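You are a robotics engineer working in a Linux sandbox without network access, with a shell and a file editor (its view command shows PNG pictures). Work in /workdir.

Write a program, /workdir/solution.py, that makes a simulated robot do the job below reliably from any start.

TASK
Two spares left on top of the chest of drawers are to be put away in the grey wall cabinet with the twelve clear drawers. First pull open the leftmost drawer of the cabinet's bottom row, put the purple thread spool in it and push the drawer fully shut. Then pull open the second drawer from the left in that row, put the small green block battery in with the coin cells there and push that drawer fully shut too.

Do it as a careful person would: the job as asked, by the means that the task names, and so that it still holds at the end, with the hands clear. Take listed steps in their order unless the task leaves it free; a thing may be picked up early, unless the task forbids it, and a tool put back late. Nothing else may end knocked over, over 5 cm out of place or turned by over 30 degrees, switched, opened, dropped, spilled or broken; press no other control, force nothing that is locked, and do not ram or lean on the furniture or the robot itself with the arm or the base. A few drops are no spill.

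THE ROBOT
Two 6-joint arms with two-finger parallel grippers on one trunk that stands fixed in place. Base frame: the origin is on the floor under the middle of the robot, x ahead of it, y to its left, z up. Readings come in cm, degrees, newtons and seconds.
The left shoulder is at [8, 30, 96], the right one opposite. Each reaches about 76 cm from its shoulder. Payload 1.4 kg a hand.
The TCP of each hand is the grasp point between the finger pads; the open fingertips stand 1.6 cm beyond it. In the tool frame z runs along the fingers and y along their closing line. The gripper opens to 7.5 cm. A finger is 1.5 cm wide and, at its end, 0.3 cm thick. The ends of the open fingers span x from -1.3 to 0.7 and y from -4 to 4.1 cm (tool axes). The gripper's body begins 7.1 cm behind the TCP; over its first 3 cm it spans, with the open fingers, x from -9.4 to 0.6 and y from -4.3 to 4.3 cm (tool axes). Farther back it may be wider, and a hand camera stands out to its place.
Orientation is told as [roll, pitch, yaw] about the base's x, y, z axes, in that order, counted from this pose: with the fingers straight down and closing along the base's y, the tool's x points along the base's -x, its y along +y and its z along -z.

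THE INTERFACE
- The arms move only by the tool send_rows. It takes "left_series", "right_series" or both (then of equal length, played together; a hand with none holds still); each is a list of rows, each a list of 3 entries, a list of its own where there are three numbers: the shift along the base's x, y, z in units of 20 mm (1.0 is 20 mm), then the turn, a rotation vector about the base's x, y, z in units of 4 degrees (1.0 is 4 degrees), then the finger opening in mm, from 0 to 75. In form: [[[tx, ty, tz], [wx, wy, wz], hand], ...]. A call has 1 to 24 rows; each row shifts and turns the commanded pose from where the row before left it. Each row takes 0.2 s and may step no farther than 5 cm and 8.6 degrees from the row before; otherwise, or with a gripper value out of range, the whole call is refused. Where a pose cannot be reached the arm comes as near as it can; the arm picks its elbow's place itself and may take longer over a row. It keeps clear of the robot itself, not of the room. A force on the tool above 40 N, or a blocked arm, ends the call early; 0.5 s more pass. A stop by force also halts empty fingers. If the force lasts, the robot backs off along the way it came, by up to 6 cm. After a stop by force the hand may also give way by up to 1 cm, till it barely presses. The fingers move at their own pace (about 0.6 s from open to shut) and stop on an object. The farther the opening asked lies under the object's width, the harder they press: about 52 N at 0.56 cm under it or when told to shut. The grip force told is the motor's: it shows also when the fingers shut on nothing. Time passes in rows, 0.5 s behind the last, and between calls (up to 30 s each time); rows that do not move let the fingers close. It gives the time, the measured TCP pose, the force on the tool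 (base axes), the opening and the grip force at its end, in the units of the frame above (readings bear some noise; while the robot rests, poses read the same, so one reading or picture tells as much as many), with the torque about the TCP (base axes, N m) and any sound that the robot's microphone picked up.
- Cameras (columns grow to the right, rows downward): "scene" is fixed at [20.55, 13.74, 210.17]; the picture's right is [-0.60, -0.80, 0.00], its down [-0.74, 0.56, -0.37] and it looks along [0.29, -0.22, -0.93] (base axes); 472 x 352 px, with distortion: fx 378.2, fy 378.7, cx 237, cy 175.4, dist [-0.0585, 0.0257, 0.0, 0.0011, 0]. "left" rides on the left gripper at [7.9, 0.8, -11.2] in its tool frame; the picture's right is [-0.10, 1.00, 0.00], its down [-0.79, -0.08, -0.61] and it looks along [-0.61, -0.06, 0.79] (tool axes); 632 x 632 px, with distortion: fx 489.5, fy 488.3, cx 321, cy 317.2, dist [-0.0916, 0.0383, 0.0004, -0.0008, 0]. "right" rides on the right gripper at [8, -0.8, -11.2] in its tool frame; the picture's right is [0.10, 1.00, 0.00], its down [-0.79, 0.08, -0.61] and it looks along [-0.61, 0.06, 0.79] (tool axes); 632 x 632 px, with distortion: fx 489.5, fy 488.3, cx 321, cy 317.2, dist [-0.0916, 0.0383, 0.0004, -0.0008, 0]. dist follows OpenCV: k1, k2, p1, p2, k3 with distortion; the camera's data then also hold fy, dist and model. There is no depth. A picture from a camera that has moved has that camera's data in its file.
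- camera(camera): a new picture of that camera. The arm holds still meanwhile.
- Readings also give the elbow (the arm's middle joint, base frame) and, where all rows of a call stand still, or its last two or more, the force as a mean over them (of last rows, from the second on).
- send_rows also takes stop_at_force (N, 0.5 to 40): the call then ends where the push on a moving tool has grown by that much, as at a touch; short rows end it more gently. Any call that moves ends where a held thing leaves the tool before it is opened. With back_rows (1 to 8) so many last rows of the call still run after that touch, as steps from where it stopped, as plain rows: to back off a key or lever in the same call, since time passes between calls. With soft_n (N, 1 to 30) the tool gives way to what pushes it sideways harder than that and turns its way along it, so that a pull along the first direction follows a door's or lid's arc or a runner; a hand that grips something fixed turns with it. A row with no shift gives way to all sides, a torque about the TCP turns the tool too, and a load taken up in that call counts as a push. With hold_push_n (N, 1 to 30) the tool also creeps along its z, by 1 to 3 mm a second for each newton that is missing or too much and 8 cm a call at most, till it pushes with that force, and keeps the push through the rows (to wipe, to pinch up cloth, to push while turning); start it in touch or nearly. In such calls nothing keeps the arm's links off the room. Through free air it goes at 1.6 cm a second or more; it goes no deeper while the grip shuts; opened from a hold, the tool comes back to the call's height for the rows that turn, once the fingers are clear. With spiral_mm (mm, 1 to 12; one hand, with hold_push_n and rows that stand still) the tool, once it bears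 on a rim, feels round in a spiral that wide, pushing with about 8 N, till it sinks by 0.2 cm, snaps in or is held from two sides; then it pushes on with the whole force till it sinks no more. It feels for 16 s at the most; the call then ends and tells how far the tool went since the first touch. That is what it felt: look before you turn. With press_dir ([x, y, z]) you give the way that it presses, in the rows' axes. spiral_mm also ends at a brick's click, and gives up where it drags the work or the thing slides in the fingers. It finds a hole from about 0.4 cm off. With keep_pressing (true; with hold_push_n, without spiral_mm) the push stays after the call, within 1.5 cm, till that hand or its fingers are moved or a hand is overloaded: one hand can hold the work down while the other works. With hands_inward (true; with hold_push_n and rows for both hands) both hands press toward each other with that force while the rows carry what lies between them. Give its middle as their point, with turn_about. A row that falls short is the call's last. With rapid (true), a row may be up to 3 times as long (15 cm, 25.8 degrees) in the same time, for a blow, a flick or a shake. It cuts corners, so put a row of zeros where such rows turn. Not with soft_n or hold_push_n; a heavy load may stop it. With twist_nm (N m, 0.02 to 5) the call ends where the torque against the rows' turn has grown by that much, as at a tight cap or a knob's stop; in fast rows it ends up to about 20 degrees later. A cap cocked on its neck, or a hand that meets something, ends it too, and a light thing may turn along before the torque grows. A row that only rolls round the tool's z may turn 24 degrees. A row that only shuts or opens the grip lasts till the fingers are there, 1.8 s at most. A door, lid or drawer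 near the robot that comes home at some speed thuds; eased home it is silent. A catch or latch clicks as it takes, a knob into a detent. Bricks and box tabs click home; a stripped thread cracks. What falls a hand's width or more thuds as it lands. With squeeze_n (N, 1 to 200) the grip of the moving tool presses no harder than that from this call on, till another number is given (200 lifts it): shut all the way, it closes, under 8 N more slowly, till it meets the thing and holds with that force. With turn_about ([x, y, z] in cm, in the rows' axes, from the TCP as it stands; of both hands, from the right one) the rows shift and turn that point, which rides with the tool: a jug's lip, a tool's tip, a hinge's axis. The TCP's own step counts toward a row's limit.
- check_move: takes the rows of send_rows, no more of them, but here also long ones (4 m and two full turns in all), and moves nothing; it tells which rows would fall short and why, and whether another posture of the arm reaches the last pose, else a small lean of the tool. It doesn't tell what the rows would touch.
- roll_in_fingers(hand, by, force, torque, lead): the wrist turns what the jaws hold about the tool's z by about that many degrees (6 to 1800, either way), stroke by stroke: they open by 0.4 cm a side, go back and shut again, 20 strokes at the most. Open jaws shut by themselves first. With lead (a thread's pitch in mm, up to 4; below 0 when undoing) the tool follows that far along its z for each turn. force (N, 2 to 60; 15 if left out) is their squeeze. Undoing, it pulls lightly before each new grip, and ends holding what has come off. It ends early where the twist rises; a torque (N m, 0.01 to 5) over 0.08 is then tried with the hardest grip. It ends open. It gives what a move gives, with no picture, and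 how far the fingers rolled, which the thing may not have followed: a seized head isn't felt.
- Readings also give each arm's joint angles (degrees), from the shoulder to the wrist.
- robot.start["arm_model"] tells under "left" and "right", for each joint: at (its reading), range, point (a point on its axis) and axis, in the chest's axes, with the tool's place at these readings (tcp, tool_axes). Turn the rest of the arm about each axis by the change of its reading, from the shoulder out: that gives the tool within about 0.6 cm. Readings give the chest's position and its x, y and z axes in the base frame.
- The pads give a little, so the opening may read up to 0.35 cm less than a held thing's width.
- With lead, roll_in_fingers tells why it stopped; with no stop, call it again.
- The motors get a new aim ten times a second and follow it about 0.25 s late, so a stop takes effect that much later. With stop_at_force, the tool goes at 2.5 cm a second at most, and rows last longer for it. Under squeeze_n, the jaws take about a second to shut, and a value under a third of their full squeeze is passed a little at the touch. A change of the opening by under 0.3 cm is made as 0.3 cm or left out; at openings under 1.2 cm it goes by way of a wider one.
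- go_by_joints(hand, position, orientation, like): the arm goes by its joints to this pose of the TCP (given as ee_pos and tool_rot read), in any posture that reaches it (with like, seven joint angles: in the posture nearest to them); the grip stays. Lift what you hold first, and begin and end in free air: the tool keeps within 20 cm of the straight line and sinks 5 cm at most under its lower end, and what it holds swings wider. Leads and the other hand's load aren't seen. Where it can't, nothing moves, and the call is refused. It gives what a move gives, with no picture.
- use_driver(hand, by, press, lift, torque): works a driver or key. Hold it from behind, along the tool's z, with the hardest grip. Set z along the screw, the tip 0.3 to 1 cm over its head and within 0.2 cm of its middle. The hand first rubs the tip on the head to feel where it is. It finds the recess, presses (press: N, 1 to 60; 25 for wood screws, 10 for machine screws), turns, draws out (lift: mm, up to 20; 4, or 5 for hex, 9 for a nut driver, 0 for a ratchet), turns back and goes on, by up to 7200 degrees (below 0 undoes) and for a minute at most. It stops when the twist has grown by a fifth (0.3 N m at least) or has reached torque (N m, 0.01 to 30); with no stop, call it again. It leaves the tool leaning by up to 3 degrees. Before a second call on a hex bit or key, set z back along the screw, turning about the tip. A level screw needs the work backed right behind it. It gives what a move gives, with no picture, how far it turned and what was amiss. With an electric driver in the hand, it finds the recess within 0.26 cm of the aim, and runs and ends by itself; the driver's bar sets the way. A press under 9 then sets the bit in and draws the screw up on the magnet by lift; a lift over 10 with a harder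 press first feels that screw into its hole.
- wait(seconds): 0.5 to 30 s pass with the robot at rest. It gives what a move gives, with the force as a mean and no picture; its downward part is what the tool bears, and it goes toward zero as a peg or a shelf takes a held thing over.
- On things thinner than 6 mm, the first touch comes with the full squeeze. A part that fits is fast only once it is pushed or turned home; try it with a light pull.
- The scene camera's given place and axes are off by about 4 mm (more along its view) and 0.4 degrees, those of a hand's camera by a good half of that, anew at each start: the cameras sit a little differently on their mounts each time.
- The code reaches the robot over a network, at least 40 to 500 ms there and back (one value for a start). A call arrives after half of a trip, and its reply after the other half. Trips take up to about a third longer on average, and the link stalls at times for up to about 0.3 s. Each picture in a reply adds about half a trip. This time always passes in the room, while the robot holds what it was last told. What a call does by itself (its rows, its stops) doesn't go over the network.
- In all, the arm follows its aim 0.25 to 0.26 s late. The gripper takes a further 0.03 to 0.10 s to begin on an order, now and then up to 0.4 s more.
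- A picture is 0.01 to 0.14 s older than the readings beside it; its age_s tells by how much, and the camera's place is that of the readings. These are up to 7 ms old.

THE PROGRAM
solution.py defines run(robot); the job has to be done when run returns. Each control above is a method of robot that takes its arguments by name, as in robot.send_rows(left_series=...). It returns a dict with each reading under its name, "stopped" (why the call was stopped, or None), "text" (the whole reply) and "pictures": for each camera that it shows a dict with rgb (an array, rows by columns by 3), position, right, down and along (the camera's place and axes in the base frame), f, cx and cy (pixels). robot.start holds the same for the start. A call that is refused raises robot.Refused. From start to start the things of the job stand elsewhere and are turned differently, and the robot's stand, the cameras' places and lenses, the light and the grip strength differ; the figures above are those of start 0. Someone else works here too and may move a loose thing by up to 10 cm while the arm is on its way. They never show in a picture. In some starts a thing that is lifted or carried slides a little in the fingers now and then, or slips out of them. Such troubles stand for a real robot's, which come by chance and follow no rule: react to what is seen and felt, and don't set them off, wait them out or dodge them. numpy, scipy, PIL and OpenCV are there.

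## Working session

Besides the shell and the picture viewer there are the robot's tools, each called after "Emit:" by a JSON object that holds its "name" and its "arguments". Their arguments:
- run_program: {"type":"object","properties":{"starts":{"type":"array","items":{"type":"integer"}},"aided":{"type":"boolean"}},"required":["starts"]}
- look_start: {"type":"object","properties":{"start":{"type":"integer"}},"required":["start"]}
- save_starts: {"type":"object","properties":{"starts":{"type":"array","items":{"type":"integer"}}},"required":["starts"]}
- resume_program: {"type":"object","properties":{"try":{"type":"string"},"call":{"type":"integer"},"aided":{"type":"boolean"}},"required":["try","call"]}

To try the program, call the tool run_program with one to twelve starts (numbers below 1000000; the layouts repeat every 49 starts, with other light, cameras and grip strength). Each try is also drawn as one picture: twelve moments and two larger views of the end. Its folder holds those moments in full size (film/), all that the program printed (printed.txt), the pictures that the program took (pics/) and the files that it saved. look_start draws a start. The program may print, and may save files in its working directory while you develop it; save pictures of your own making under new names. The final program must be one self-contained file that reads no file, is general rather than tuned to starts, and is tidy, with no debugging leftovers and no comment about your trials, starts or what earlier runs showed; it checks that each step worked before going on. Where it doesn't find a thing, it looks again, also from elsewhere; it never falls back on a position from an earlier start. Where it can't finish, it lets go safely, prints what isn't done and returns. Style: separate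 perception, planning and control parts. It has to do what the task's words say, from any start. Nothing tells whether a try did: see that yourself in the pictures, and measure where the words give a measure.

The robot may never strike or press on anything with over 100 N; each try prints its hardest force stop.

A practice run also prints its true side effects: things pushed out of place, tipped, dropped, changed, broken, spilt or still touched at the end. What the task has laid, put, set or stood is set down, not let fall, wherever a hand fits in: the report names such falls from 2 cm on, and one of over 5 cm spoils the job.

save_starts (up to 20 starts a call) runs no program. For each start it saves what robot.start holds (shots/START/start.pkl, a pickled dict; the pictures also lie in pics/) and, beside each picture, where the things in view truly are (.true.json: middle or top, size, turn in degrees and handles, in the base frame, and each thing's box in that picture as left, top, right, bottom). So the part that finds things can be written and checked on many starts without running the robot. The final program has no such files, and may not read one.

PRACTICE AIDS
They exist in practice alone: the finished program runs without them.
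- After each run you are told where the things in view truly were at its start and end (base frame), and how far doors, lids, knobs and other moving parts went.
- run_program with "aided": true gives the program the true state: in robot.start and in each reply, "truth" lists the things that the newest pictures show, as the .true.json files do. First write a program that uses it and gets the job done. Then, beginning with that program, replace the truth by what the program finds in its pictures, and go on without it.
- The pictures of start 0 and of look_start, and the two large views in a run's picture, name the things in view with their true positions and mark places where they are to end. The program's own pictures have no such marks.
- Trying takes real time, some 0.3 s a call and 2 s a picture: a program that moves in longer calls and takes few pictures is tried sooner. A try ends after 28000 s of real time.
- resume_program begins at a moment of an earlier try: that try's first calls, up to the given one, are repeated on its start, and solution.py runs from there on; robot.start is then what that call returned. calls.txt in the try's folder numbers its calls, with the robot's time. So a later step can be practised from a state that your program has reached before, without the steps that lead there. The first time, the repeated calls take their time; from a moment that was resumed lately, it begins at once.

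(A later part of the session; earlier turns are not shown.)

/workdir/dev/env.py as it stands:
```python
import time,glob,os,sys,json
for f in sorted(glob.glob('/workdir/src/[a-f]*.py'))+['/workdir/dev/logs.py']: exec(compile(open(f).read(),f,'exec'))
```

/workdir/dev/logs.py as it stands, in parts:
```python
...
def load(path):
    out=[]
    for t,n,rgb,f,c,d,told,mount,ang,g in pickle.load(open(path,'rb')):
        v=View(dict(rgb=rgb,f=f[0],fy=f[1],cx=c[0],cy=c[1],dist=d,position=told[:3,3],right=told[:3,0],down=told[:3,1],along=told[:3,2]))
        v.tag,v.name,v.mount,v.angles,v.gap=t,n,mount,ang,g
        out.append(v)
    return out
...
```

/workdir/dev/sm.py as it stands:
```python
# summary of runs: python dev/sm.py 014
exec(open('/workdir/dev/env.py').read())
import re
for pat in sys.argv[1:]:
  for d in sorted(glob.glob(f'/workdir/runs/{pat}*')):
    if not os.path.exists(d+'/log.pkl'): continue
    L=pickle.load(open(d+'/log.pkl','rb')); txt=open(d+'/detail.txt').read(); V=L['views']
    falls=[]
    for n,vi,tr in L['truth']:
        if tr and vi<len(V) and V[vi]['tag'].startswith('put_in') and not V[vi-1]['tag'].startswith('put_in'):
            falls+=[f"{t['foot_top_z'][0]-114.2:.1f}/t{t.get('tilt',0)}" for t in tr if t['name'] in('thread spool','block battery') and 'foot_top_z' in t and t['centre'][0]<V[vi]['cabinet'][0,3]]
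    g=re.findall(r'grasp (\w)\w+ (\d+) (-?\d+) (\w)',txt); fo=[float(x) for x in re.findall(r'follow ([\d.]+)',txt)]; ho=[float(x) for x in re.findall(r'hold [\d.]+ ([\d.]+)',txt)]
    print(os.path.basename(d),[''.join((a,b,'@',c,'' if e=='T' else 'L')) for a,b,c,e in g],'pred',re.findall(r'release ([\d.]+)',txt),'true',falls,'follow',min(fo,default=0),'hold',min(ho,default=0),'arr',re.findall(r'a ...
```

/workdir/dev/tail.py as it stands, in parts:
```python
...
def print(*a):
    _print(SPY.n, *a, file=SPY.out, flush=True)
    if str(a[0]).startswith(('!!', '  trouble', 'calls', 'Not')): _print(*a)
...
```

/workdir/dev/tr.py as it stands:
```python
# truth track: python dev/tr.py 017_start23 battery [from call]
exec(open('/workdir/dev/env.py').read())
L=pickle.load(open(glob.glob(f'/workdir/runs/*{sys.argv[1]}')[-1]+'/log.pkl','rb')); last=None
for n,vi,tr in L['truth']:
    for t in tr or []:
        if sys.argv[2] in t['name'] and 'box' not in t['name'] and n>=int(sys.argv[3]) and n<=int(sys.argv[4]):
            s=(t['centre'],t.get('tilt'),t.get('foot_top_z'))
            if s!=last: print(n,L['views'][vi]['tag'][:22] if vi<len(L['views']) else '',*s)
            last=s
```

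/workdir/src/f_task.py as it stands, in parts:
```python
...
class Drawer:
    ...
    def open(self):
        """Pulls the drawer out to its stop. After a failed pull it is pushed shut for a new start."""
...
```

Emit:
{"name": "run_program", "arguments": {"starts": [983,992,993,995,996,999], "aided": true}}

```text
start 983: the program ran to its end; ended at 309 s after 200 calls; force stops 0; side effects: none; picture: runs/022_start983/film.png
truly, at the start (base frame, cm): bottom left parts cabinet drawer middle [72.3, 1.6, 117.0], slid to 0.0 (shut 0.0, open 12.5); thread spool middle [56.6, 2.9, 88.1], turned -109.0 degrees; bottom second parts cabinet drawer middle [72.3, -8.1, 117.0], slid to 0.0 (shut 0.0, open 12.5); block battery middle [49.2, -0.2, 88.4], turned 16.0 degrees; used battery box middle [48.8, -19.0, 90.0], turned -84.0 degrees; steel parts dish middle [56.8, -40.0, 88.1], turned -90.0 degrees; flux remover bottle middle [60.8, 12.0, 97.2], turned -70.0 degrees; flux remover bottle trigger middle [59.8, 14.9, 104.0], turned to -0.0 degrees (shut 0.0, open 20.0); top chest drawer middle [51.4, -13.0, 69.1], slid to 0.0 (shut 0.0, open 34.3); measuring jug middle [63.0, 57.0, 82.2], turned 30.0 degrees; water bottle middle [65.8, -5.0, 96.6], turned -90.0 degrees
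truly, at the end (base frame, cm): bottom left parts cabinet drawer middle [72.3, 1.6, 117.0], slid to 0.0 (shut 0.0, open 12.5); thread spool middle [74.9, 2.7, 115.6], turned 35.0 degrees; bottom second parts cabinet drawer middle [72.3, -8.1, 117.0], slid to -0.0 (shut 0.0, open 12.5); block battery middle [74.6, -9.6, 115.0], turned 122.0 degrees; used battery box middle [48.8, -19.0, 90.0], turned -84.0 degrees; steel parts dish middle [56.8, -40.0, 88.1], turned -90.0 degrees; flux remover bottle trigger middle [59.8, 14.9, 104.0], turned to -0.0 degrees (shut 0.0, open 20.0); flux remover bottle middle [60.8, 12.0, 97.2], turned -70.0 degrees
truly, parts that move: bottom left parts cabinet drawer slides from 0 (shut) to 125 (open) mm: 0 at the start, 0 to 124.8 on the way, 0 at the end; bottom second parts cabinet drawer slides from 0 (shut) to 125 (open) mm: 0 at the start, 0 to 124.8 on the way, -0 at the end; flux remover bottle trigger turns from 0 (shut) to 20 (open) degrees: -0 at the start, -0 to -0 on the way, -0 at the end; top chest drawer slides from 0 (shut) to 343 (open) mm: 0 at the start, 0 to 0 on the way, 0 at the end; bottom right parts cabinet drawer slides from 0 (shut) to 125 (open) mm: 0 at the start, 0 to 0 on the way, 0 at the end; bottom third parts cabinet drawer slides from 0 (shut) to 125 (open) mm: 0 at the start, 0 to 0 on the way, 0 at the end; middle left parts cabinet drawer slides from 0 (shut) to 125 (open) mm: 0 at the start, 0 to 0 on the way, 0 at the end; middle second parts cabinet drawer slides from 0 (shut) to 125 (open) mm: 0 at the start, 0 to 0 on the way, 0 at the end
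!! call 113 ['stopped in row 8 (right hand): the held thing left the tool; the commanded pose is now the measured one']
  trouble: the right arm was stopped (stopped in row 8 (right hand): the held thing left the tool; the commanded pose is now the measured one)
!! arrived 0
!! call 155 ['stopped in row 8 (right hand): the held thing left the tool; the commanded pose is now the measured one']
  trouble: the right arm was stopped (stopped in row 8 (right hand): the held thing left the tool; the commanded pose is now the measured one)
!! arrived 0
calls 200 robot time 309.3 cpu 21.2

start 992: the program ran to its end; ended at 247 s after 134 calls; force stops 0; side effects: none; picture: runs/022_start992/film.png
truly, at the start (base frame, cm): bottom left parts cabinet drawer middle [67.3, 1.6, 117.0], slid to 0.0 (shut 0.0, open 12.5); thread spool middle [45.8, -1.1, 88.1], turned -36.0 degrees; bottom second parts cabinet drawer middle [67.3, -8.1, 117.0], slid to 0.0 (shut 0.0, open 12.5); block battery middle [40.7, -5.1, 88.4], turned 52.0 degrees; steel parts dish middle [44.5, -40.0, 88.1], turned -90.0 degrees; used battery box middle [36.5, -19.0, 90.0], turned -84.0 degrees; flux remover bottle middle [55.8, 12.0, 97.2], turned -70.0 degrees; flux remover bottle trigger middle [54.8, 14.9, 104.0], turned to -0.0 degrees (shut 0.0, open 20.0); measuring jug middle [58.0, 57.0, 82.2], turned 30.0 degrees; top chest drawer middle [46.4, -13.0, 69.1], slid to 0.0 (shut 0.0, open 34.3); water bottle middle [60.8, -5.0, 96.6], turned -90.0 degrees; lid middle [60.8, -5.0, 107.0], turned -90.0 degrees
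truly, at the end (base frame, cm): bottom left parts cabinet drawer middle [67.3, 1.6, 117.0], slid to -0.0 (shut 0.0, open 12.5); thread spool middle [66.8, 1.3, 115.6], turned 91.0 degrees; bottom left parts cabinet drawer inside top [67.5, 1.6, 114.2], turned -90.0 degrees; bottom second parts cabinet drawer middle [67.3, -8.1, 117.0], slid to -0.0 (shut 0.0, open 12.5); block battery middle [62.9, -7.6, 115.0], turned 147.0 degrees; bottom second parts cabinet drawer inside top [67.5, -8.1, 114.2], turned -90.0 degrees; used battery box middle [36.5, -19.0, 90.0], turned -84.0 degrees; steel parts dish middle [44.5, -40.0, 88.1], turned -90.0 degrees; flux remover bottle trigger middle [54.8, 14.9, 104.0], turned to -0.0 degrees (shut 0.0, open 20.0); flux remover bottle middle [55.8, 12.0, 97.2], turned -70.0 degrees; bottom right parts cabinet drawer middle [67.3, -27.5, 117.0], slid to 0.0 (shut 0.0, open 12.5); sensor cover middle [67.5, -17.9, 114.3], turned 0.0 degrees; lid middle [60.8, -5.0, 107.0], turned -90.0 degrees; bottom third parts cabinet drawer middle [67.3, -17.8, 117.0], slid to 0.0 (shut 0.0, open 12.5)
truly, parts that move: bottom left parts cabinet drawer slides from 0 (shut) to 125 (open) mm: 0 at the start, 0 to 124.8 on the way, -0 at the end; bottom second parts cabinet drawer slides from 0 (shut) to 125 (open) mm: 0 at the start, 0 to 124.8 on the way, -0 at the end; flux remover bottle trigger turns from 0 (shut) to 20 (open) degrees: -0 at the start, -0 to -0 on the way, -0 at the end; top chest drawer slides from 0 (shut) to 343 (open) mm: 0 at the start, 0 to 0 on the way, 0 at the end; bottom right parts cabinet drawer slides from 0 (shut) to 125 (open) mm: 0 at the start, 0 to 0 on the way, 0 at the end; bottom third parts cabinet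 drawer slides from 0 (shut) to 125 (open) mm: 0 at the start, 0 to 0 on the way, 0 at the end; middle right parts cabinet drawer slides from 0 (shut) to 125 (open) mm: 0 at the start, 0 to 0 on the way, 0 at the end; middle third parts cabinet drawer slides from 0 (shut) to 125 (open) mm: 0 at the start, 0 to 0 on the way, 0 at the end
calls 134 robot time 247.0 cpu 16.2

start 993: the program ran to its end; ended at 286 s after 149 calls; force stops 0; side effects: none; picture: runs/022_start993/film.png
truly, at the start (base frame, cm): bottom left parts cabinet drawer middle [72.3, -3.4, 117.0], slid to 0.0 (shut 0.0, open 12.5); thread spool middle [44.6, -2.3, 88.1], turned -112.0 degrees; bottom second parts cabinet drawer middle [72.3, -13.1, 117.0], slid to 0.0 (shut 0.0, open 12.5); block battery middle [49.5, -11.5, 88.4], turned -108.0 degrees; used battery box middle [42.7, -24.0, 90.0], turned -84.0 degrees; steel parts dish middle [50.7, -45.0, 88.1], turned -90.0 degrees; top chest drawer middle [51.4, -18.0, 69.1], slid to 0.0 (shut 0.0, open 34.3); water bottle middle [65.8, -10.0, 96.6], turned -90.0 degrees; lid middle [65.8, -10.0, 107.0], turned -90.0 degrees; measuring jug middle [63.0, 52.0, 82.2], turned 30.0 degrees; flux remover bottle trigger middle [59.8, 9.9, 104.0], turned to -0.0 degrees (shut 0.0, open 20.0); flux remover bottle middle [60.8, 7.0, 97.2], turned -70.0 degrees; ultrasonic bath lid middle [19.8, 56.0, 85.1], turned to -0.0 degrees (shut 0.0, open 105.0); ultrasonic bath cord middle [33.7, 60.0, 76.6]; sensor cover middle [72.5, -32.6, 114.3], turned 0.0 degrees; ultrasonic bath middle [18.0, 56.0, 79.8], turned -90.0 degrees
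truly, at the end (base frame, cm): bottom left parts cabinet drawer middle [72.3, -3.4, 117.0], slid to -0.0 (shut 0.0, open 12.5); thread spool middle [74.0, -4.4, 115.6], turned -65.0 degrees; bottom second parts cabinet drawer middle [72.3, -13.1, 117.0], slid to -0.0 (shut 0.0, open 12.5); block battery middle [69.4, -15.2, 115.0], turned -64.0 degrees; used battery box middle [42.7, -24.0, 90.0], turned -84.0 degrees; ultrasonic bath lid middle [19.8, 56.0, 85.1], turned to -0.0 degrees (shut 0.0, open 105.0); steel parts dish middle [50.7, -45.0, 88.1], turned -90.0 degrees; ultrasonic bath middle [18.0, 56.0, 79.8], turned -90.0 degrees; flux remover bottle trigger middle [59.8, 9.9, 104.0], turned to -0.0 degrees (shut 0.0, open 20.0); ultrasonic bath cord middle [33.7, 60.0, 76.6]
truly, parts that move: bottom left parts cabinet drawer slides from 0 (shut) to 125 (open) mm: 0 at the start, 0 to 124.8 on the way, -0 at the end; bottom second parts cabinet drawer slides from 0 (shut) to 125 (open) mm: 0 at the start, 0 to 124.8 on the way, -0 at the end; top chest drawer slides from 0 (shut) to 343 (open) mm: 0 at the start, 0 to 0 on the way, 0 at the end; flux remover bottle trigger turns from 0 (shut) to 20 (open) degrees: -0 at the start, -0 to -0 on the way, -0 at the end; ultrasonic bath lid turns from 0 (shut) to 105 (open) degrees: -0 at the start, -0 to -0 on the way, -0 at the end; bottom right parts cabinet drawer slides from 0 (shut) to 125 (open) mm: 0 at the start, 0 to 0 on the way, 0 at the end; bottom third parts cabinet drawer slides from 0 (shut) to 125 (open) mm: 0 at the start, 0 to 0 on the way, 0 at the end; middle right parts cabinet drawer slides from 0 (shut) to 125 (open) mm: 0 at the start, 0 to 0 on the way, 0 at the end
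calls 149 robot time 286.2 cpu 19.2

start 995: the program ran to its end; ended at 251 s after 157 calls; force stops 0; side effects: none; picture: runs/022_start995/film.png
truly, at the start (base frame, cm): bottom left parts cabinet drawer middle [72.3, 11.6, 117.0], slid to 0.0 (shut 0.0, open 12.5); thread spool middle [48.9, 19.7, 88.1], turned -7.0 degrees; bottom second parts cabinet drawer middle [72.3, 1.9, 117.0], slid to 0.0 (shut 0.0, open 12.5); block battery middle [38.9, 7.7, 88.4], turned 12.0 degrees; steel parts dish middle [57.0, -30.0, 88.1], turned -90.0 degrees; used battery box middle [49.0, -9.0, 90.0], turned -84.0 degrees; flux remover bottle middle [60.8, 22.0, 97.2], turned -70.0 degrees; flux remover bottle trigger middle [59.8, 24.9, 104.0], turned to -0.0 degrees (shut 0.0, open 20.0); top chest drawer middle [51.4, -3.0, 69.1], slid to 0.0 (shut 0.0, open 34.3); water bottle middle [65.8, 5.0, 96.6], turned -90.0 degrees; lid middle [65.8, 5.0, 107.0], turned -90.0 degrees; measuring jug middle [63.0, 67.0, 82.2], turned 30.0 degrees; bottom right parts cabinet drawer middle [72.3, -17.5, 117.0], slid to 0.0 (shut 0.0, open 12.5)
truly, at the end (base frame, cm): bottom left parts cabinet drawer middle [72.3, 11.6, 117.0], slid to -0.0 (shut 0.0, open 12.5); thread spool middle [67.9, 11.7, 116.3], turned 7.0 degrees; bottom second parts cabinet drawer middle [72.3, 1.9, 117.0], slid to 0.0 (shut 0.0, open 12.5); block battery middle [76.6, 1.7, 115.3], turned 94.0 degrees; bottom second parts cabinet drawer inside top [72.4, 1.9, 114.2], turned -90.0 degrees; flux remover bottle trigger middle [59.8, 24.9, 104.0], turned to -0.0 degrees (shut 0.0, open 20.0); steel parts dish middle [57.0, -30.0, 88.1], turned -90.0 degrees; used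 battery box middle [49.0, -9.0, 90.0], turned -84.0 degrees; flux remover bottle middle [60.8, 22.0, 97.2], turned -70.0 degrees
truly, parts that move: bottom left parts cabinet drawer slides from 0 (shut) to 125 (open) mm: 0 at the start, 0 to 124.8 on the way, -0 at the end; bottom second parts cabinet drawer slides from 0 (shut) to 125 (open) mm: 0 at the start, 0 to 124.8 on the way, 0 at the end; flux remover bottle trigger turns from 0 (shut) to 20 (open) degrees: -0 at the start, -0 to -0 on the way, -0 at the end; top chest drawer slides from 0 (shut) to 343 (open) mm: 0 at the start, 0 to 0 on the way, 0 at the end; bottom right parts cabinet drawer slides from 0 (shut) to 125 (open) mm: 0 at the start, 0 to 0 on the way, 0 at the end; bottom third parts cabinet drawer slides from 0 (shut) to 125 (open) mm: 0 at the start, 0 to 0 on the way, 0 at the end; middle right parts cabinet drawer slides from 0 (shut) to 125 (open) mm: 0 at the start, 0 to 0 on the way, 0 at the end; middle left parts cabinet drawer slides from 0 (shut) to 125 (open) mm: 0 at the start, 0 to 0 on the way, 0 at the end
!! call 109 ['stopped in row 10 (left hand): the held thing left the tool; the commanded pose is now the measured one']
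  trouble: the left arm was stopped (stopped in row 10 (left hand): the held thing left the tool; the commanded pose is now the measured one)
!! arrived 0
calls 157 robot time 251.4 cpu 17.4

start 996: the program ran to its end; ended at 256 s after 141 calls; force stops 0; side effects: none; picture: runs/022_start996/film.png
truly, at the start (base frame, cm): bottom left parts cabinet drawer middle [72.3, 6.5, 117.0], slid to 0.0 (shut 0.0, open 12.5); thread spool middle [48.0, 23.3, 88.1], turned -51.0 degrees; bottom second parts cabinet drawer middle [72.3, -3.2, 117.0], slid to 0.0 (shut 0.0, open 12.5); block battery middle [41.1, 1.9, 88.4], turned -11.0 degrees; steel parts dish middle [57.2, -35.0, 88.1], turned -90.0 degrees; used battery box middle [49.2, -14.0, 90.0], turned -84.0 degrees; flux remover bottle middle [60.8, 17.0, 97.2], turned -70.0 degrees; top chest drawer middle [51.4, -8.0, 69.1], slid to 0.0 (shut 0.0, open 34.3); socket block switch middle [44.5, 60.5, 78.8], slid to 0.0 (shut 0.0, open 1.2); measuring jug middle [63.0, 62.0, 82.2], turned 30.0 degrees; water bottle middle [65.8, 0.0, 96.6], turned -90.0 degrees; lid middle [65.8, 0.0, 107.0], turned -90.0 degrees; bottom right parts cabinet drawer middle [72.3, -22.5, 117.0], slid to 0.0 (shut 0.0, open 12.5)
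truly, at the end (base frame, cm): bottom left parts cabinet drawer middle [72.3, 6.5, 117.0], slid to -0.0 (shut 0.0, open 12.5); thread spool middle [74.1, 7.7, 115.6], turned -132.0 degrees; bottom second parts cabinet drawer middle [72.3, -3.2, 117.0], slid to 0.0 (shut 0.0, open 12.5); block battery middle [77.1, -2.0, 115.3], turned -99.0 degrees; used battery box middle [49.2, -14.0, 90.0], turned -84.0 degrees; steel parts dish middle [57.2, -35.0, 88.1], turned -90.0 degrees; flux remover bottle middle [60.8, 17.0, 97.2], turned -70.0 degrees
truly, parts that move: bottom left parts cabinet drawer slides from 0 (shut) to 125 (open) mm: 0 at the start, 0 to 124.8 on the way, -0 at the end; bottom second parts cabinet drawer slides from 0 (shut) to 125 (open) mm: 0 at the start, 0 to 124.8 on the way, 0 at the end; top chest drawer slides from 0 (shut) to 343 (open) mm: 0 at the start, 0 to 0 on the way, 0 at the end; socket block switch slides from 0 (shut) to 12 (open) mm: 0 at the start, 0 to 0 on the way, 0 at the end; bottom right parts cabinet drawer slides from 0 (shut) to 125 (open) mm: 0 at the start, 0 to 0 on the way, 0 at the end; flux remover bottle trigger turns from 0 (shut) to 20 (open) degrees: -0 at the start, -0 to -0 on the way, -0 at the end; bottom third parts cabinet drawer slides from 0 (shut) to 125 (open) mm: 0 at the start, 0 to 0 on the way, 0 at the end; middle right parts cabinet drawer slides from 0 (shut) to 125 (open) mm: 0 at the start, 0 to 0 on the way, 0 at the end
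calls 141 robot time 256.1 cpu 15.5

start 999: the program ran to its end; ended at 235 s after 143 calls; force stops 0; side effects: none; picture: runs/022_start999/film.png
truly, at the start (base frame, cm): bottom left parts cabinet drawer middle [72.3, 11.6, 117.0], slid to 0.0 (shut 0.0, open 12.5); thread spool middle [48.6, 20.6, 88.1], turned -122.0 degrees; bottom second parts cabinet drawer middle [72.3, 1.9, 117.0], slid to 0.0 (shut 0.0, open 12.5); block battery middle [36.7, 9.0, 88.4], turned -97.0 degrees; steel parts dish middle [53.8, -33.5, 88.1], turned -90.0 degrees; used battery box middle [45.8, -12.5, 90.0], turned -84.0 degrees; flux remover bottle middle [60.8, 22.0, 97.2], turned -70.0 degrees; top chest drawer middle [51.4, -3.0, 69.1], slid to 0.0 (shut 0.0, open 34.3); water bottle middle [65.8, 5.0, 96.6], turned -90.0 degrees; socket block switch middle [44.5, 65.5, 78.8], slid to 0.0 (shut 0.0, open 1.2); lid middle [65.8, 5.0, 107.0], turned -90.0 degrees; measuring jug middle [63.0, 67.0, 82.2], turned 30.0 degrees
truly, at the end (base frame, cm): bottom left parts cabinet drawer middle [72.3, 11.6, 117.0], slid to -0.0 (shut 0.0, open 12.5); thread spool middle [75.1, 11.6, 116.3], turned -98.0 degrees; bottom second parts cabinet drawer middle [72.3, 1.9, 117.0], slid to -0.0 (shut 0.0, open 12.5); block battery middle [69.3, 3.6, 115.0], turned -100.0 degrees; bottom second parts cabinet drawer inside top [72.5, 1.9, 114.2], turned -90.0 degrees; used battery box middle [45.8, -12.5, 90.0], turned -84.0 degrees; steel parts dish middle [53.8, -33.5, 88.1], turned -90.0 degrees; flux remover bottle middle [60.8, 22.0, 97.2], turned -70.0 degrees
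truly, parts that move: bottom left parts cabinet drawer slides from 0 (shut) to 125 (open) mm: 0 at the start, 0 to 124.8 on the way, -0 at the end; bottom second parts cabinet drawer slides from 0 (shut) to 125 (open) mm: 0 at the start, 0 to 124.8 on the way, -0 at the end; top chest drawer slides from 0 (shut) to 343 (open) mm: 0 at the start, 0 to 0 on the way, 0 at the end; socket block switch slides from 0 (shut) to 12 (open) mm: 0 at the start, 0 to 0 on the way, 0 at the end; flux remover bottle trigger turns from 0 (shut) to 20 (open) degrees: -0 at the start, -0 to -0 on the way, -0 at the end; bottom right parts cabinet drawer slides from 0 (shut) to 125 (open) mm: 0 at the start, 0 to 0 on the way, 0 at the end; middle right parts cabinet drawer slides from 0 (shut) to 125 (open) mm: 0 at the start, 0 to 0 on the way, 0 at the end; bottom third parts cabinet drawer slides from 0 (shut) to 125 (open) mm: 0 at the start, 0 to 0 on the way, 0 at the end
calls 143 robot time 234.6 cpu 16.8
```

```bash
cd /workdir && python dev/sm.py 022; sed -n '/^9[0-9] /,$p' runs/022_start983/detail.txt | cut -c1-170; python dev/tr.py 022_start983 battery 95 200; echo; sed -n '/^9[0-9] /,$p' runs/022_start995/detail.txt | cut -c1-170;  python dev/tr.py 022_start995 battery 95 200
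```

```text
022_start983 ['l25@-9', 'r25@19', 'l44@-52L', 'r60@21L', 'r80@104L'] pred ['3.99', '3.0'] true ['4.0/t8', '-28.2/t0', '2.1/t152'] follow 0.68 hold 0.17 arr ['495', '0', '0', '413'] shut ['0.38 T', '0.05 T'] F 16
022_start992 ['l25@-57', 'l25@-37'] pred ['3.66', '3.51'] true ['3.5/t3', '-28.2/t0', '3.6/t14'] follow 0.81 hold 0.57 arr ['409', '597'] shut ['0.24 T', '0.03 T'] F 18
022_start993 ['r25@36', 'r25@-23'] pred ['3.74', '1.86'] true ['3.5/t5', '-28.2/t0', '1.8/t3'] follow 0.7 hold 0.82 arr ['421', '525'] shut ['0.07 T', '0.08 T'] F 17
022_start995 ['l25@-14', 'l30@7', 'l70@-99L'] pred ['3.85', '4.07'] true ['3.8/t1', '-28.2/t0', '3.9/t156'] follow 0.75 hold 0.15 arr ['761', '0', '272'] shut ['0.16 T', '-0.25 T'] F 19
022_start996 ['l25@-8', 'r25@-5'] pred ['3.73', '2.99'] true ['3.5/t3', '-28.2/t0', '3.0/t11'] follow 0.77 hold 0.88 arr ['494', '255'] shut ['-0.01 T', '0.04 T'] F 13
022_start999 ['l25@-11', 'l25@-8'] pred ['3.79', '3.08'] true ['3.9/t1', '-28.2/t0', '3.2/t13'] follow 0.8 hold 0.55 arr ['777', '412'] shut ['0.03 T', '0.2 T'] F 14
96 grasp right 25 19 True 2.5 8.6*
98   follow 0.86 [50.05 -0.54 88.38]
100   follow 0.89 [50.03 -0.85 88.33]
104   follow 0.87 [49.85 -1.01 88.33]
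104   error [-0.26 -0.17 -0.06]
108   follow 0.87 [49.93 -1.   88.41]
108   error [0.1  0.09 0.06]
111   hold 1.66 0.85 [ 2.01 -0.05  1.5 ] [-4.03  0.02 -1.65 -0.05 -0.05 -0.08]
113 !! call 113 ['stopped in row 8 (right hand): the held thing left the tool; the commanded pose is now the measured one']
113   trouble: the right arm was stopped (stopped in row 8 (right hand): the held thing left the tool; the commanded pose is now the measured one)
117 !! arrived 0
119 grasp left 44 -52 False inf* 8.2*
122   follow 0.8 [53.25 -1.44 86.83]
124   follow 0.68 [53.24 -1.35 86.74]
127   follow 0.81 [53.24 -1.1  86.8 ]
127   error [-0.06  0.29  0.03]
130   follow 0.79 [53.24 -1.06 86.83]
130   error [0.02 0.04 0.1 ]
133   hold 2.58 0.8 [ 1.17 -0.02  0.08] [-1.15 -0.03 -1.38 -0.09 -0.02 -0.01]
135   hold 2.56 0.17 [1.22 0.29 0.18] [ 1.1  -0.02  1.04  0.05  0.32  0.1 ]
144 grasp right 60 21 False 4.1 12.8*
146   follow 0.8 [47.62  5.44 87.14]
148   follow 0.75 [47.66  5.48 86.97]
150   follow 0.8 [47.66  5.5  86.88]
150   error [-0.01  0.06 -0.11]
153   hold 2.58 0.75 [1.91 0.03 0.37] [ 0.85 -0.69  1.34 -0.15  0.03 -0.12]
155 !! call 155 ['stopped in row 8 (right hand): the held thing left the tool; the commanded pose is now the measured one']
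155   trouble: the right arm was stopped (stopped in row 8 (right hand): the held thing left the tool; the commanded pose is now the measured one)
159 !! arrived 0
161 grasp right 80 104 False 5.9 12.6*
163   follow 0.83 [43.42 -6.07 86.99]
165   follow 0.8 [43.28 -5.77 86.87]
169   follow 0.83 [43.28 -5.72 86.85]
169   error [ 0.02 -0.04 -0.06]
172   hold 2.56 0.8 [1.95 0.06 0.84] [-0.05  0.13 -0.79 -0.03  0.06  0.04]
177   hold 2.56 0.75 [1.87 0.02 0.91] [ 0.96 -0.03  0.23 -0.08 -0.03  0.07]
180   hold 2.56 0.73 [1.48 0.01 1.33] [ 0.67  0.79 -0.17 -0.39 -0.01  0.42]
180   release 3.0 18.0 0
185   lack [ 0.08 -0.11  0.08 -0.1  -0.14  0.21] [3.7 2.4 3.5]
192   arrived 413
198   shut 0.05 True [-12.3  -3.4  -4.1]
200 calls 200 robot time 309.3 cpu 21.2
96 overlook<confirmed<loc [49.2, -0.2, 88.4] 0 [86.0, 90.8]
111 check_hold<fetch<stow< [49.2, -0.4, 90.9] 2 [88.5, 93.4]
116 sight_cabinet<front<st [52.8, 0.1, 86.9] 90 [86.0, 87.7]
133 check_hold<fetch<stow< [52.3, 0.3, 89.0] 91 [88.0, 89.9]
135 check_hold<set_down<fe [46.4, 6.8, 88.2] 82 [86.9, 89.4]
144 overlook<confirmed<loc [47.3, 6.3, 86.9] 90 [86.0, 87.7]
153 check_hold<fetch<stow< [47.1, 6.0, 89.0] 91 [88.1, 90.0]
158 sight_cabinet<front<st [43.1, -5.5, 86.9] 90 [86.0, 87.7]
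172 check_hold<fetch<stow< [45.9, -5.4, 89.8] 90 [88.9, 90.7]
176 sight_cabinet<put_in<s [46.2, -7.9, 125.4] 165 [122.8, 128.0]
179 sight_cabinet<put_in<s [59.3, -8.2, 125.8] 165 [123.2, 128.4]
186 put_in<stow<carried_ou [58.6, -8.4, 118.9] 152 [116.3, 121.5]
188 put_in<stow<carried_ou [61.4, -9.6, 115.0] 90 [114.2, 115.9]
198 sight_cabinet<press_ho [74.6, -9.6, 115.0] 90 [114.2, 115.9]

99 grasp left 30 7 True 4.3 4.7
101   follow 0.92 [39.53  7.09 88.05]
103   follow 0.96 [39.62  7.3  88.14]
107   follow 0.89 [39.53  7.24 88.22]
107   error [-0.13  0.    0.11]
109 !! call 109 ['stopped in row 10 (left hand): the held thing left the tool; the commanded pose is now the measured one']
109   trouble: the left arm was stopped (stopped in row 10 (left hand): the held thing left the tool; the commanded pose is now the measured one)
113 !! arrived 0
115 grasp left 70 -99 False 7.3 9.7*
117   follow 0.75 [43.12 12.69 87.08]
119   follow 0.8 [43.11 12.6  87.01]
124   follow 0.86 [43.17 12.72 86.98]
124   error [0.03 0.03 0.23]
128   follow 0.88 [43.11 12.62 86.98]
128   error [ 0.12 -0.15  0.11]
131   hold 2.59 0.75 [1.65 0.08 0.47] [ 0.42 -0.17  1.11  0.02  0.08 -0.04]
136   hold 2.55 0.54 [ 1.68 -0.04  0.83] [ 0.28  0.02 -0.48  0.03 -0.12  0.36]
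139   hold 2.55 0.15 [ 2.25 -0.05  0.61] [-0.23  0.02 -0.08  0.6  -0.13  0.14]
139   release 4.07 7.0 0
142   lack [-0.01  0.07  0.02 -0.03 -0.07 -0.03] [-8.7  6.6 -8.7]
149   arrived 272
155   shut -0.25 True [-11.6   5.2  -3.3]
157 calls 157 robot time 251.4 cpu 17.4
96 sight_cabinet<front<pe [38.9, 7.7, 88.4] 0 [86.0, 90.8]
112 sight_cabinet<front<st [42.7, 13.1, 86.9] 90 [86.0, 87.7]
131 check_hold<fetch<stow< [45.3, 13.0, 89.9] 90 [89.0, 90.7]
135 sight_cabinet<put_in<s [46.2, 1.9, 125.5] 165 [122.9, 128.1]
138 sight_cabinet<put_in<s [59.5, 1.7, 125.6] 165 [123.0, 128.2]
143 put_in<stow<carried_ou [59.4, 1.8, 120.7] 156 [118.1, 123.3]
145 put_in<stow<carried_ou [63.5, 1.7, 115.4] 81 [114.2, 116.6]
155 sight_cabinet<press_ho [76.6, 1.7, 115.3] 83 [114.2, 116.5]
```

```bash
cd /workdir && python dev/tr.py 022_start999 spool 55 100; echo; python dev/tr.py 022_start983 spool 55 100; echo; python dev/tr.py 022_start996 spool 55 100; echo; python dev/tr.py 022_start996 battery 115 200; cat dev/tr.py; grep -c thud runs/02*/printed.txt runs/02*/calls.txt | grep -v ':0'
```

```text
55 follow<close_in<fetch< [48.6, 20.6, 88.1] 0 [86.0, 90.3]
60 check_hold<fetch<stow< [48.5, 20.6, 90.7] 0 [88.5, 92.9]
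63 sight_cabinet<put_in<s [46.5, 12.2, 126.0] 10 [123.5, 128.4]
64 check_hold<put_in<stow [46.5, 12.2, 126.0] 10 [123.6, 128.4]
66 sight_cabinet<put_in<s [54.7, 11.5, 126.0] 10 [123.6, 128.4]
70 put_in<stow<carried_ou [54.6, 11.7, 120.2] 1 [118.1, 122.4]
72 put_in<stow<carried_ou [54.6, 11.6, 116.3] 0 [114.2, 118.5]
82 sight_cabinet<press_ho [75.1, 11.6, 116.3] 0 [114.2, 118.5]

58 sight_cabinet<put_in<s [46.2, 5.5, 126.2] 18 [123.6, 128.7]
61 sight_cabinet<put_in<s [54.8, 1.6, 125.9] 18 [123.4, 128.5]
65 put_in<stow<carried_ou [55.0, 1.8, 120.5] 8 [118.2, 122.9]
67 put_in<stow<carried_ou [63.1, 3.2, 115.6] 90 [113.6, 117.5]
77 sight_cabinet<press_ho [74.9, 2.7, 115.6] 90 [113.8, 117.4]

56 check_hold<fetch<stow< [47.8, 22.2, 90.7] 1 [88.5, 92.9]
59 sight_cabinet<put_in<s [46.0, 8.6, 125.8] 14 [123.3, 128.4]
62 sight_cabinet<put_in<s [54.6, 6.7, 126.0] 13 [123.5, 128.6]
69 put_in<stow<carried_ou [55.0, 6.7, 119.9] 3 [117.7, 122.2]
71 put_in<stow<carried_ou [62.0, 8.3, 115.6] 90 [113.7, 117.4]
82 sight_cabinet<press_ho [74.1, 7.7, 115.6] 90 [114.1, 117.0]

115 check_hold<fetch<stow< [45.4, 1.9, 91.3] 1 [88.9, 93.8]
118 sight_cabinet<put_in<s [46.6, -4.6, 125.9] 23 [123.1, 128.6]
121 sight_cabinet<put_in<s [59.1, -3.5, 126.4] 23 [123.6, 129.1]
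126 put_in<stow<carried_ou [59.0, -3.4, 119.8] 11 [117.2, 122.5]
128 put_in<stow<carried_ou [64.6, -1.9, 115.3] 97 [114.1, 116.5]
139 sight_cabinet<press_ho [77.1, -2.0, 115.3] 97 [114.1, 116.4]
# truth track: python dev/tr.py 017_start23 battery [from call]
exec(open('/workdir/dev/env.py').read())
L=pickle.load(open(glob.glob(f'/workdir/runs/*{sys.argv[1]}')[-1]+'/log.pkl','rb')); last=None
for n,vi,tr in L['truth']:
    for t in tr or []:
        if sys.argv[2] in t['name'] and 'box' not in t['name'] and n>=int(sys.argv[3]) and n<=int(sys.argv[4]):
            s=(t['centre'],t.get('tilt'),t.get('foot_top_z'))
            if s!=last: print(n,L['views'][vi]['tag'][:22] if vi<len(L['views']) else '',*s)
            last=s
```

```bash
cd /workdir && sed -n 68,86p runs/022_start999/calls.txt | cut -c1-250; cat > dev/slide.py <<'EOF'
exec(open('/workdir/dev/env.py').read())
for d in sorted(glob.glob('/workdir/runs/01[4-9]*')+glob.glob('/workdir/runs/02*')):
    if not os.path.exists(d+'/log.pkl'): continue
    L=pickle.load(open(d+'/log.pkl','rb')); V=L['views']; out=[]
    for nm in ('thread spool','block battery'):
        a=b=None
        for n,vi,tr in L['truth']:
            for t in tr or []:
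                if t['name']==nm and vi<len(V) and 114<t['centre'][2]<117:
                    tag=V[vi]['tag']
                    x=t['centre'][0]-V[vi]['cabinet'][0,3]
                    if 'press_ho' in tag: b=(x,t.get('tilt'))
                    elif b is None: a=(x+12.5,t.get('tilt'))
        if a and b: out.append(f"{nm[:5]} {a[0]:.1f}/t{a[1]} -> {b[0]:.1f}/t{b[1]}")
    print(os.path.basename(d),out)
EOF
python dev/slide.py
```

```text
68 114.1 s send_rows
69 117.3 s send_rows
70 117.4 s camera
71 119.0 s send_rows
72 119.1 s camera
73 122.1 s send_rows
74 123.5 s send_rows
75 123.7 s camera
76 124.0 s camera
77 125.5 s send_rows
78 125.7 s camera
79 127.3 s send_rows
80 131.7 s send_rows
81 134.8 s send_rows
82 134.9 s camera
83 137.3 s send_rows
84 141.0 s send_rows
85 141.1 s camera
86 142.9 s send_rows
014_start1 ['threa 10.0/t90 -> 10.2/t90', 'block 4.2/t99 -> 8.1/t100']
014_start3 ['threa 6.9/t90 -> 6.7/t90', 'block 5.1/t11 -> 5.7/t0']
014_start35 ['threa 5.8/t90 -> 5.9/t90', 'block 3.5/t80 -> 4.5/t83']
014_start5 ['threa 1.9/t0 -> 2.6/t0', 'block 2.6/t90 -> 3.4/t90']
014_start7 ['threa 5.1/t90 -> 5.1/t90', 'block 2.8/t90 -> 3.5/t90']
015_start10 ['threa 7.8/t90 -> 8.0/t90', 'block 4.8/t90 -> 6.8/t90']
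015_start12 ['threa 3.4/t90 -> 3.4/t90', 'block 2.7/t90 -> 3.1/t90']
015_start15 ['threa 1.9/t0 -> 2.5/t0', 'block 2.3/t90 -> 4.1/t90']
015_start16 ['threa 2.1/t0 -> 11.1/t0', 'block 4.2/t82 -> 5.9/t90']
015_start8 ['threa 1.8/t0 -> 1.7/t0', 'block 9.7/t98 -> 10.3/t97']
015_start9 ['threa 4.1/t90 -> 4.5/t90']
016_start15 ['threa 3.8/t90 -> 3.5/t90', 'block 9.7/t90 -> 10.5/t90']
016_start17 ['threa 5.0/t90 -> 5.2/t90', 'block 4.4/t90 -> 4.5/t90']
016_start18 ['threa 1.7/t0 -> 8.1/t0', 'block 2.4/t100 -> 3.7/t100']
016_start19 ['threa 2.8/t0 -> 3.5/t0', 'block 3.1/t98 -> 4.0/t98']
016_start20 ['threa 7.2/t90 -> 6.6/t90', 'block 2.7/t101 -> 3.6/t102']
016_start9 ['threa 7.7/t90 -> 7.7/t90', 'block 9.9/t90 -> 10.1/t90']
017_start11 ['threa 6.9/t90 -> 7.4/t90', 'block 2.8/t90 -> 3.5/t90']
017_start21 ['threa 6.7/t90 -> 6.9/t90', 'block 2.2/t90 -> 4.9/t90']
017_start22 ['threa 2.7/t0 -> 2.7/t0', 'block 2.3/t90 -> 2.9/t90']
017_start23 ['threa 7.8/t90 -> 8.2/t90', 'block 2.8/t98 -> 3.4/t98']
017_start24 ['threa 6.1/t90 -> 6.3/t90', 'block 3.8/t90 -> 8.4/t90']
017_start25 ['threa 2.3/t90 -> 4.6/t90', 'block 1.6/t90 -> 2.6/t90']
017_start26 ['threa 4.7/t90 -> 4.7/t90', 'block 11.3/t90 -> 11.4/t90']
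017_start27 ['threa 6.0/t90 -> 6.2/t90', 'block 3.3/t90 -> 3.7/t90']
018_start21 ['threa 7.5/t90 -> 7.9/t90', 'block 1.1/t0 -> 6.0/t0']
018_start25 ['threa 1.4/t90 -> 9.3/t90', 'block 2.4/t90 -> 3.2/t90']
018_start28 ['threa 3.4/t90 -> 3.9/t90', 'block 11.3/t97 -> 11.7/t90']
018_start29 ['threa 4.4/t90 -> 4.3/t90', 'block 6.9/t90 -> 7.4/t90']
018_start30 ['threa 5.9/t90 -> 6.2/t90', 'block 3.2/t89 -> 6.6/t81']
018_start31 ['threa 6.1/t90 -> 6.4/t90', 'block 2.3/t90 -> 2.6/t90']
019_start32 []
019_start34 []
019_start36 []
019_start37 ['threa 4.8/t90 -> 4.8/t90']
020_start32 ['threa 4.0/t90 -> 5.1/t90', 'block 10.8/t84 -> 10.6/t84']
020_start34 ['threa 5.6/t90 -> 5.6/t90', 'block 10.3/t80 -> 10.6/t82']
020_start36 ['threa 2.0/t180 -> 5.5/t180', 'block 11.7/t82 -> 12.5/t82']
020_start37 ['threa 4.6/t90 -> 4.5/t90', 'block 8.5/t90 -> 9.1/t90']
021_start490 ['threa 5.4/t90 -> 5.7/t90', 'block 3.3/t90 -> 3.7/t90']
021_start492 ['threa 5.7/t90 -> 6.2/t90', 'block 11.5/t97 -> 11.3/t97']
021_start494 ['threa 6.5/t90 -> 6.5/t90']
021_start497 ['threa 7.6/t90 -> 8.1/t90', 'block 3.5/t90 -> 3.8/t90']
021_start498 ['threa 3.7/t90 -> 3.4/t90', 'block 2.1/t98 -> 1.7/t98']
021_start501 ['threa 7.9/t90 -> 8.5/t90', 'block 2.0/t100 -> 4.9/t101']
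022_start983 ['threa 9.6/t90 -> 9.0/t90', 'block 8.0/t90 -> 8.7/t90']
022_start992 ['threa 5.7/t90 -> 6.4/t90', 'block 3.0/t90 -> 2.5/t90']
022_start993 ['threa 8.1/t90 -> 8.4/t90', 'block 3.1/t90 -> 3.8/t90']
022_start995 ['threa 1.4/t0 -> 2.3/t0', 'block 10.4/t81 -> 11.0/t83']
022_start996 ['threa 9.4/t90 -> 9.1/t90', 'block 12.1/t97 -> 12.1/t97']
022_start999 ['threa 2.3/t0 -> 10.3/t0', 'block 3.0/t90 -> 4.5/t90']
```

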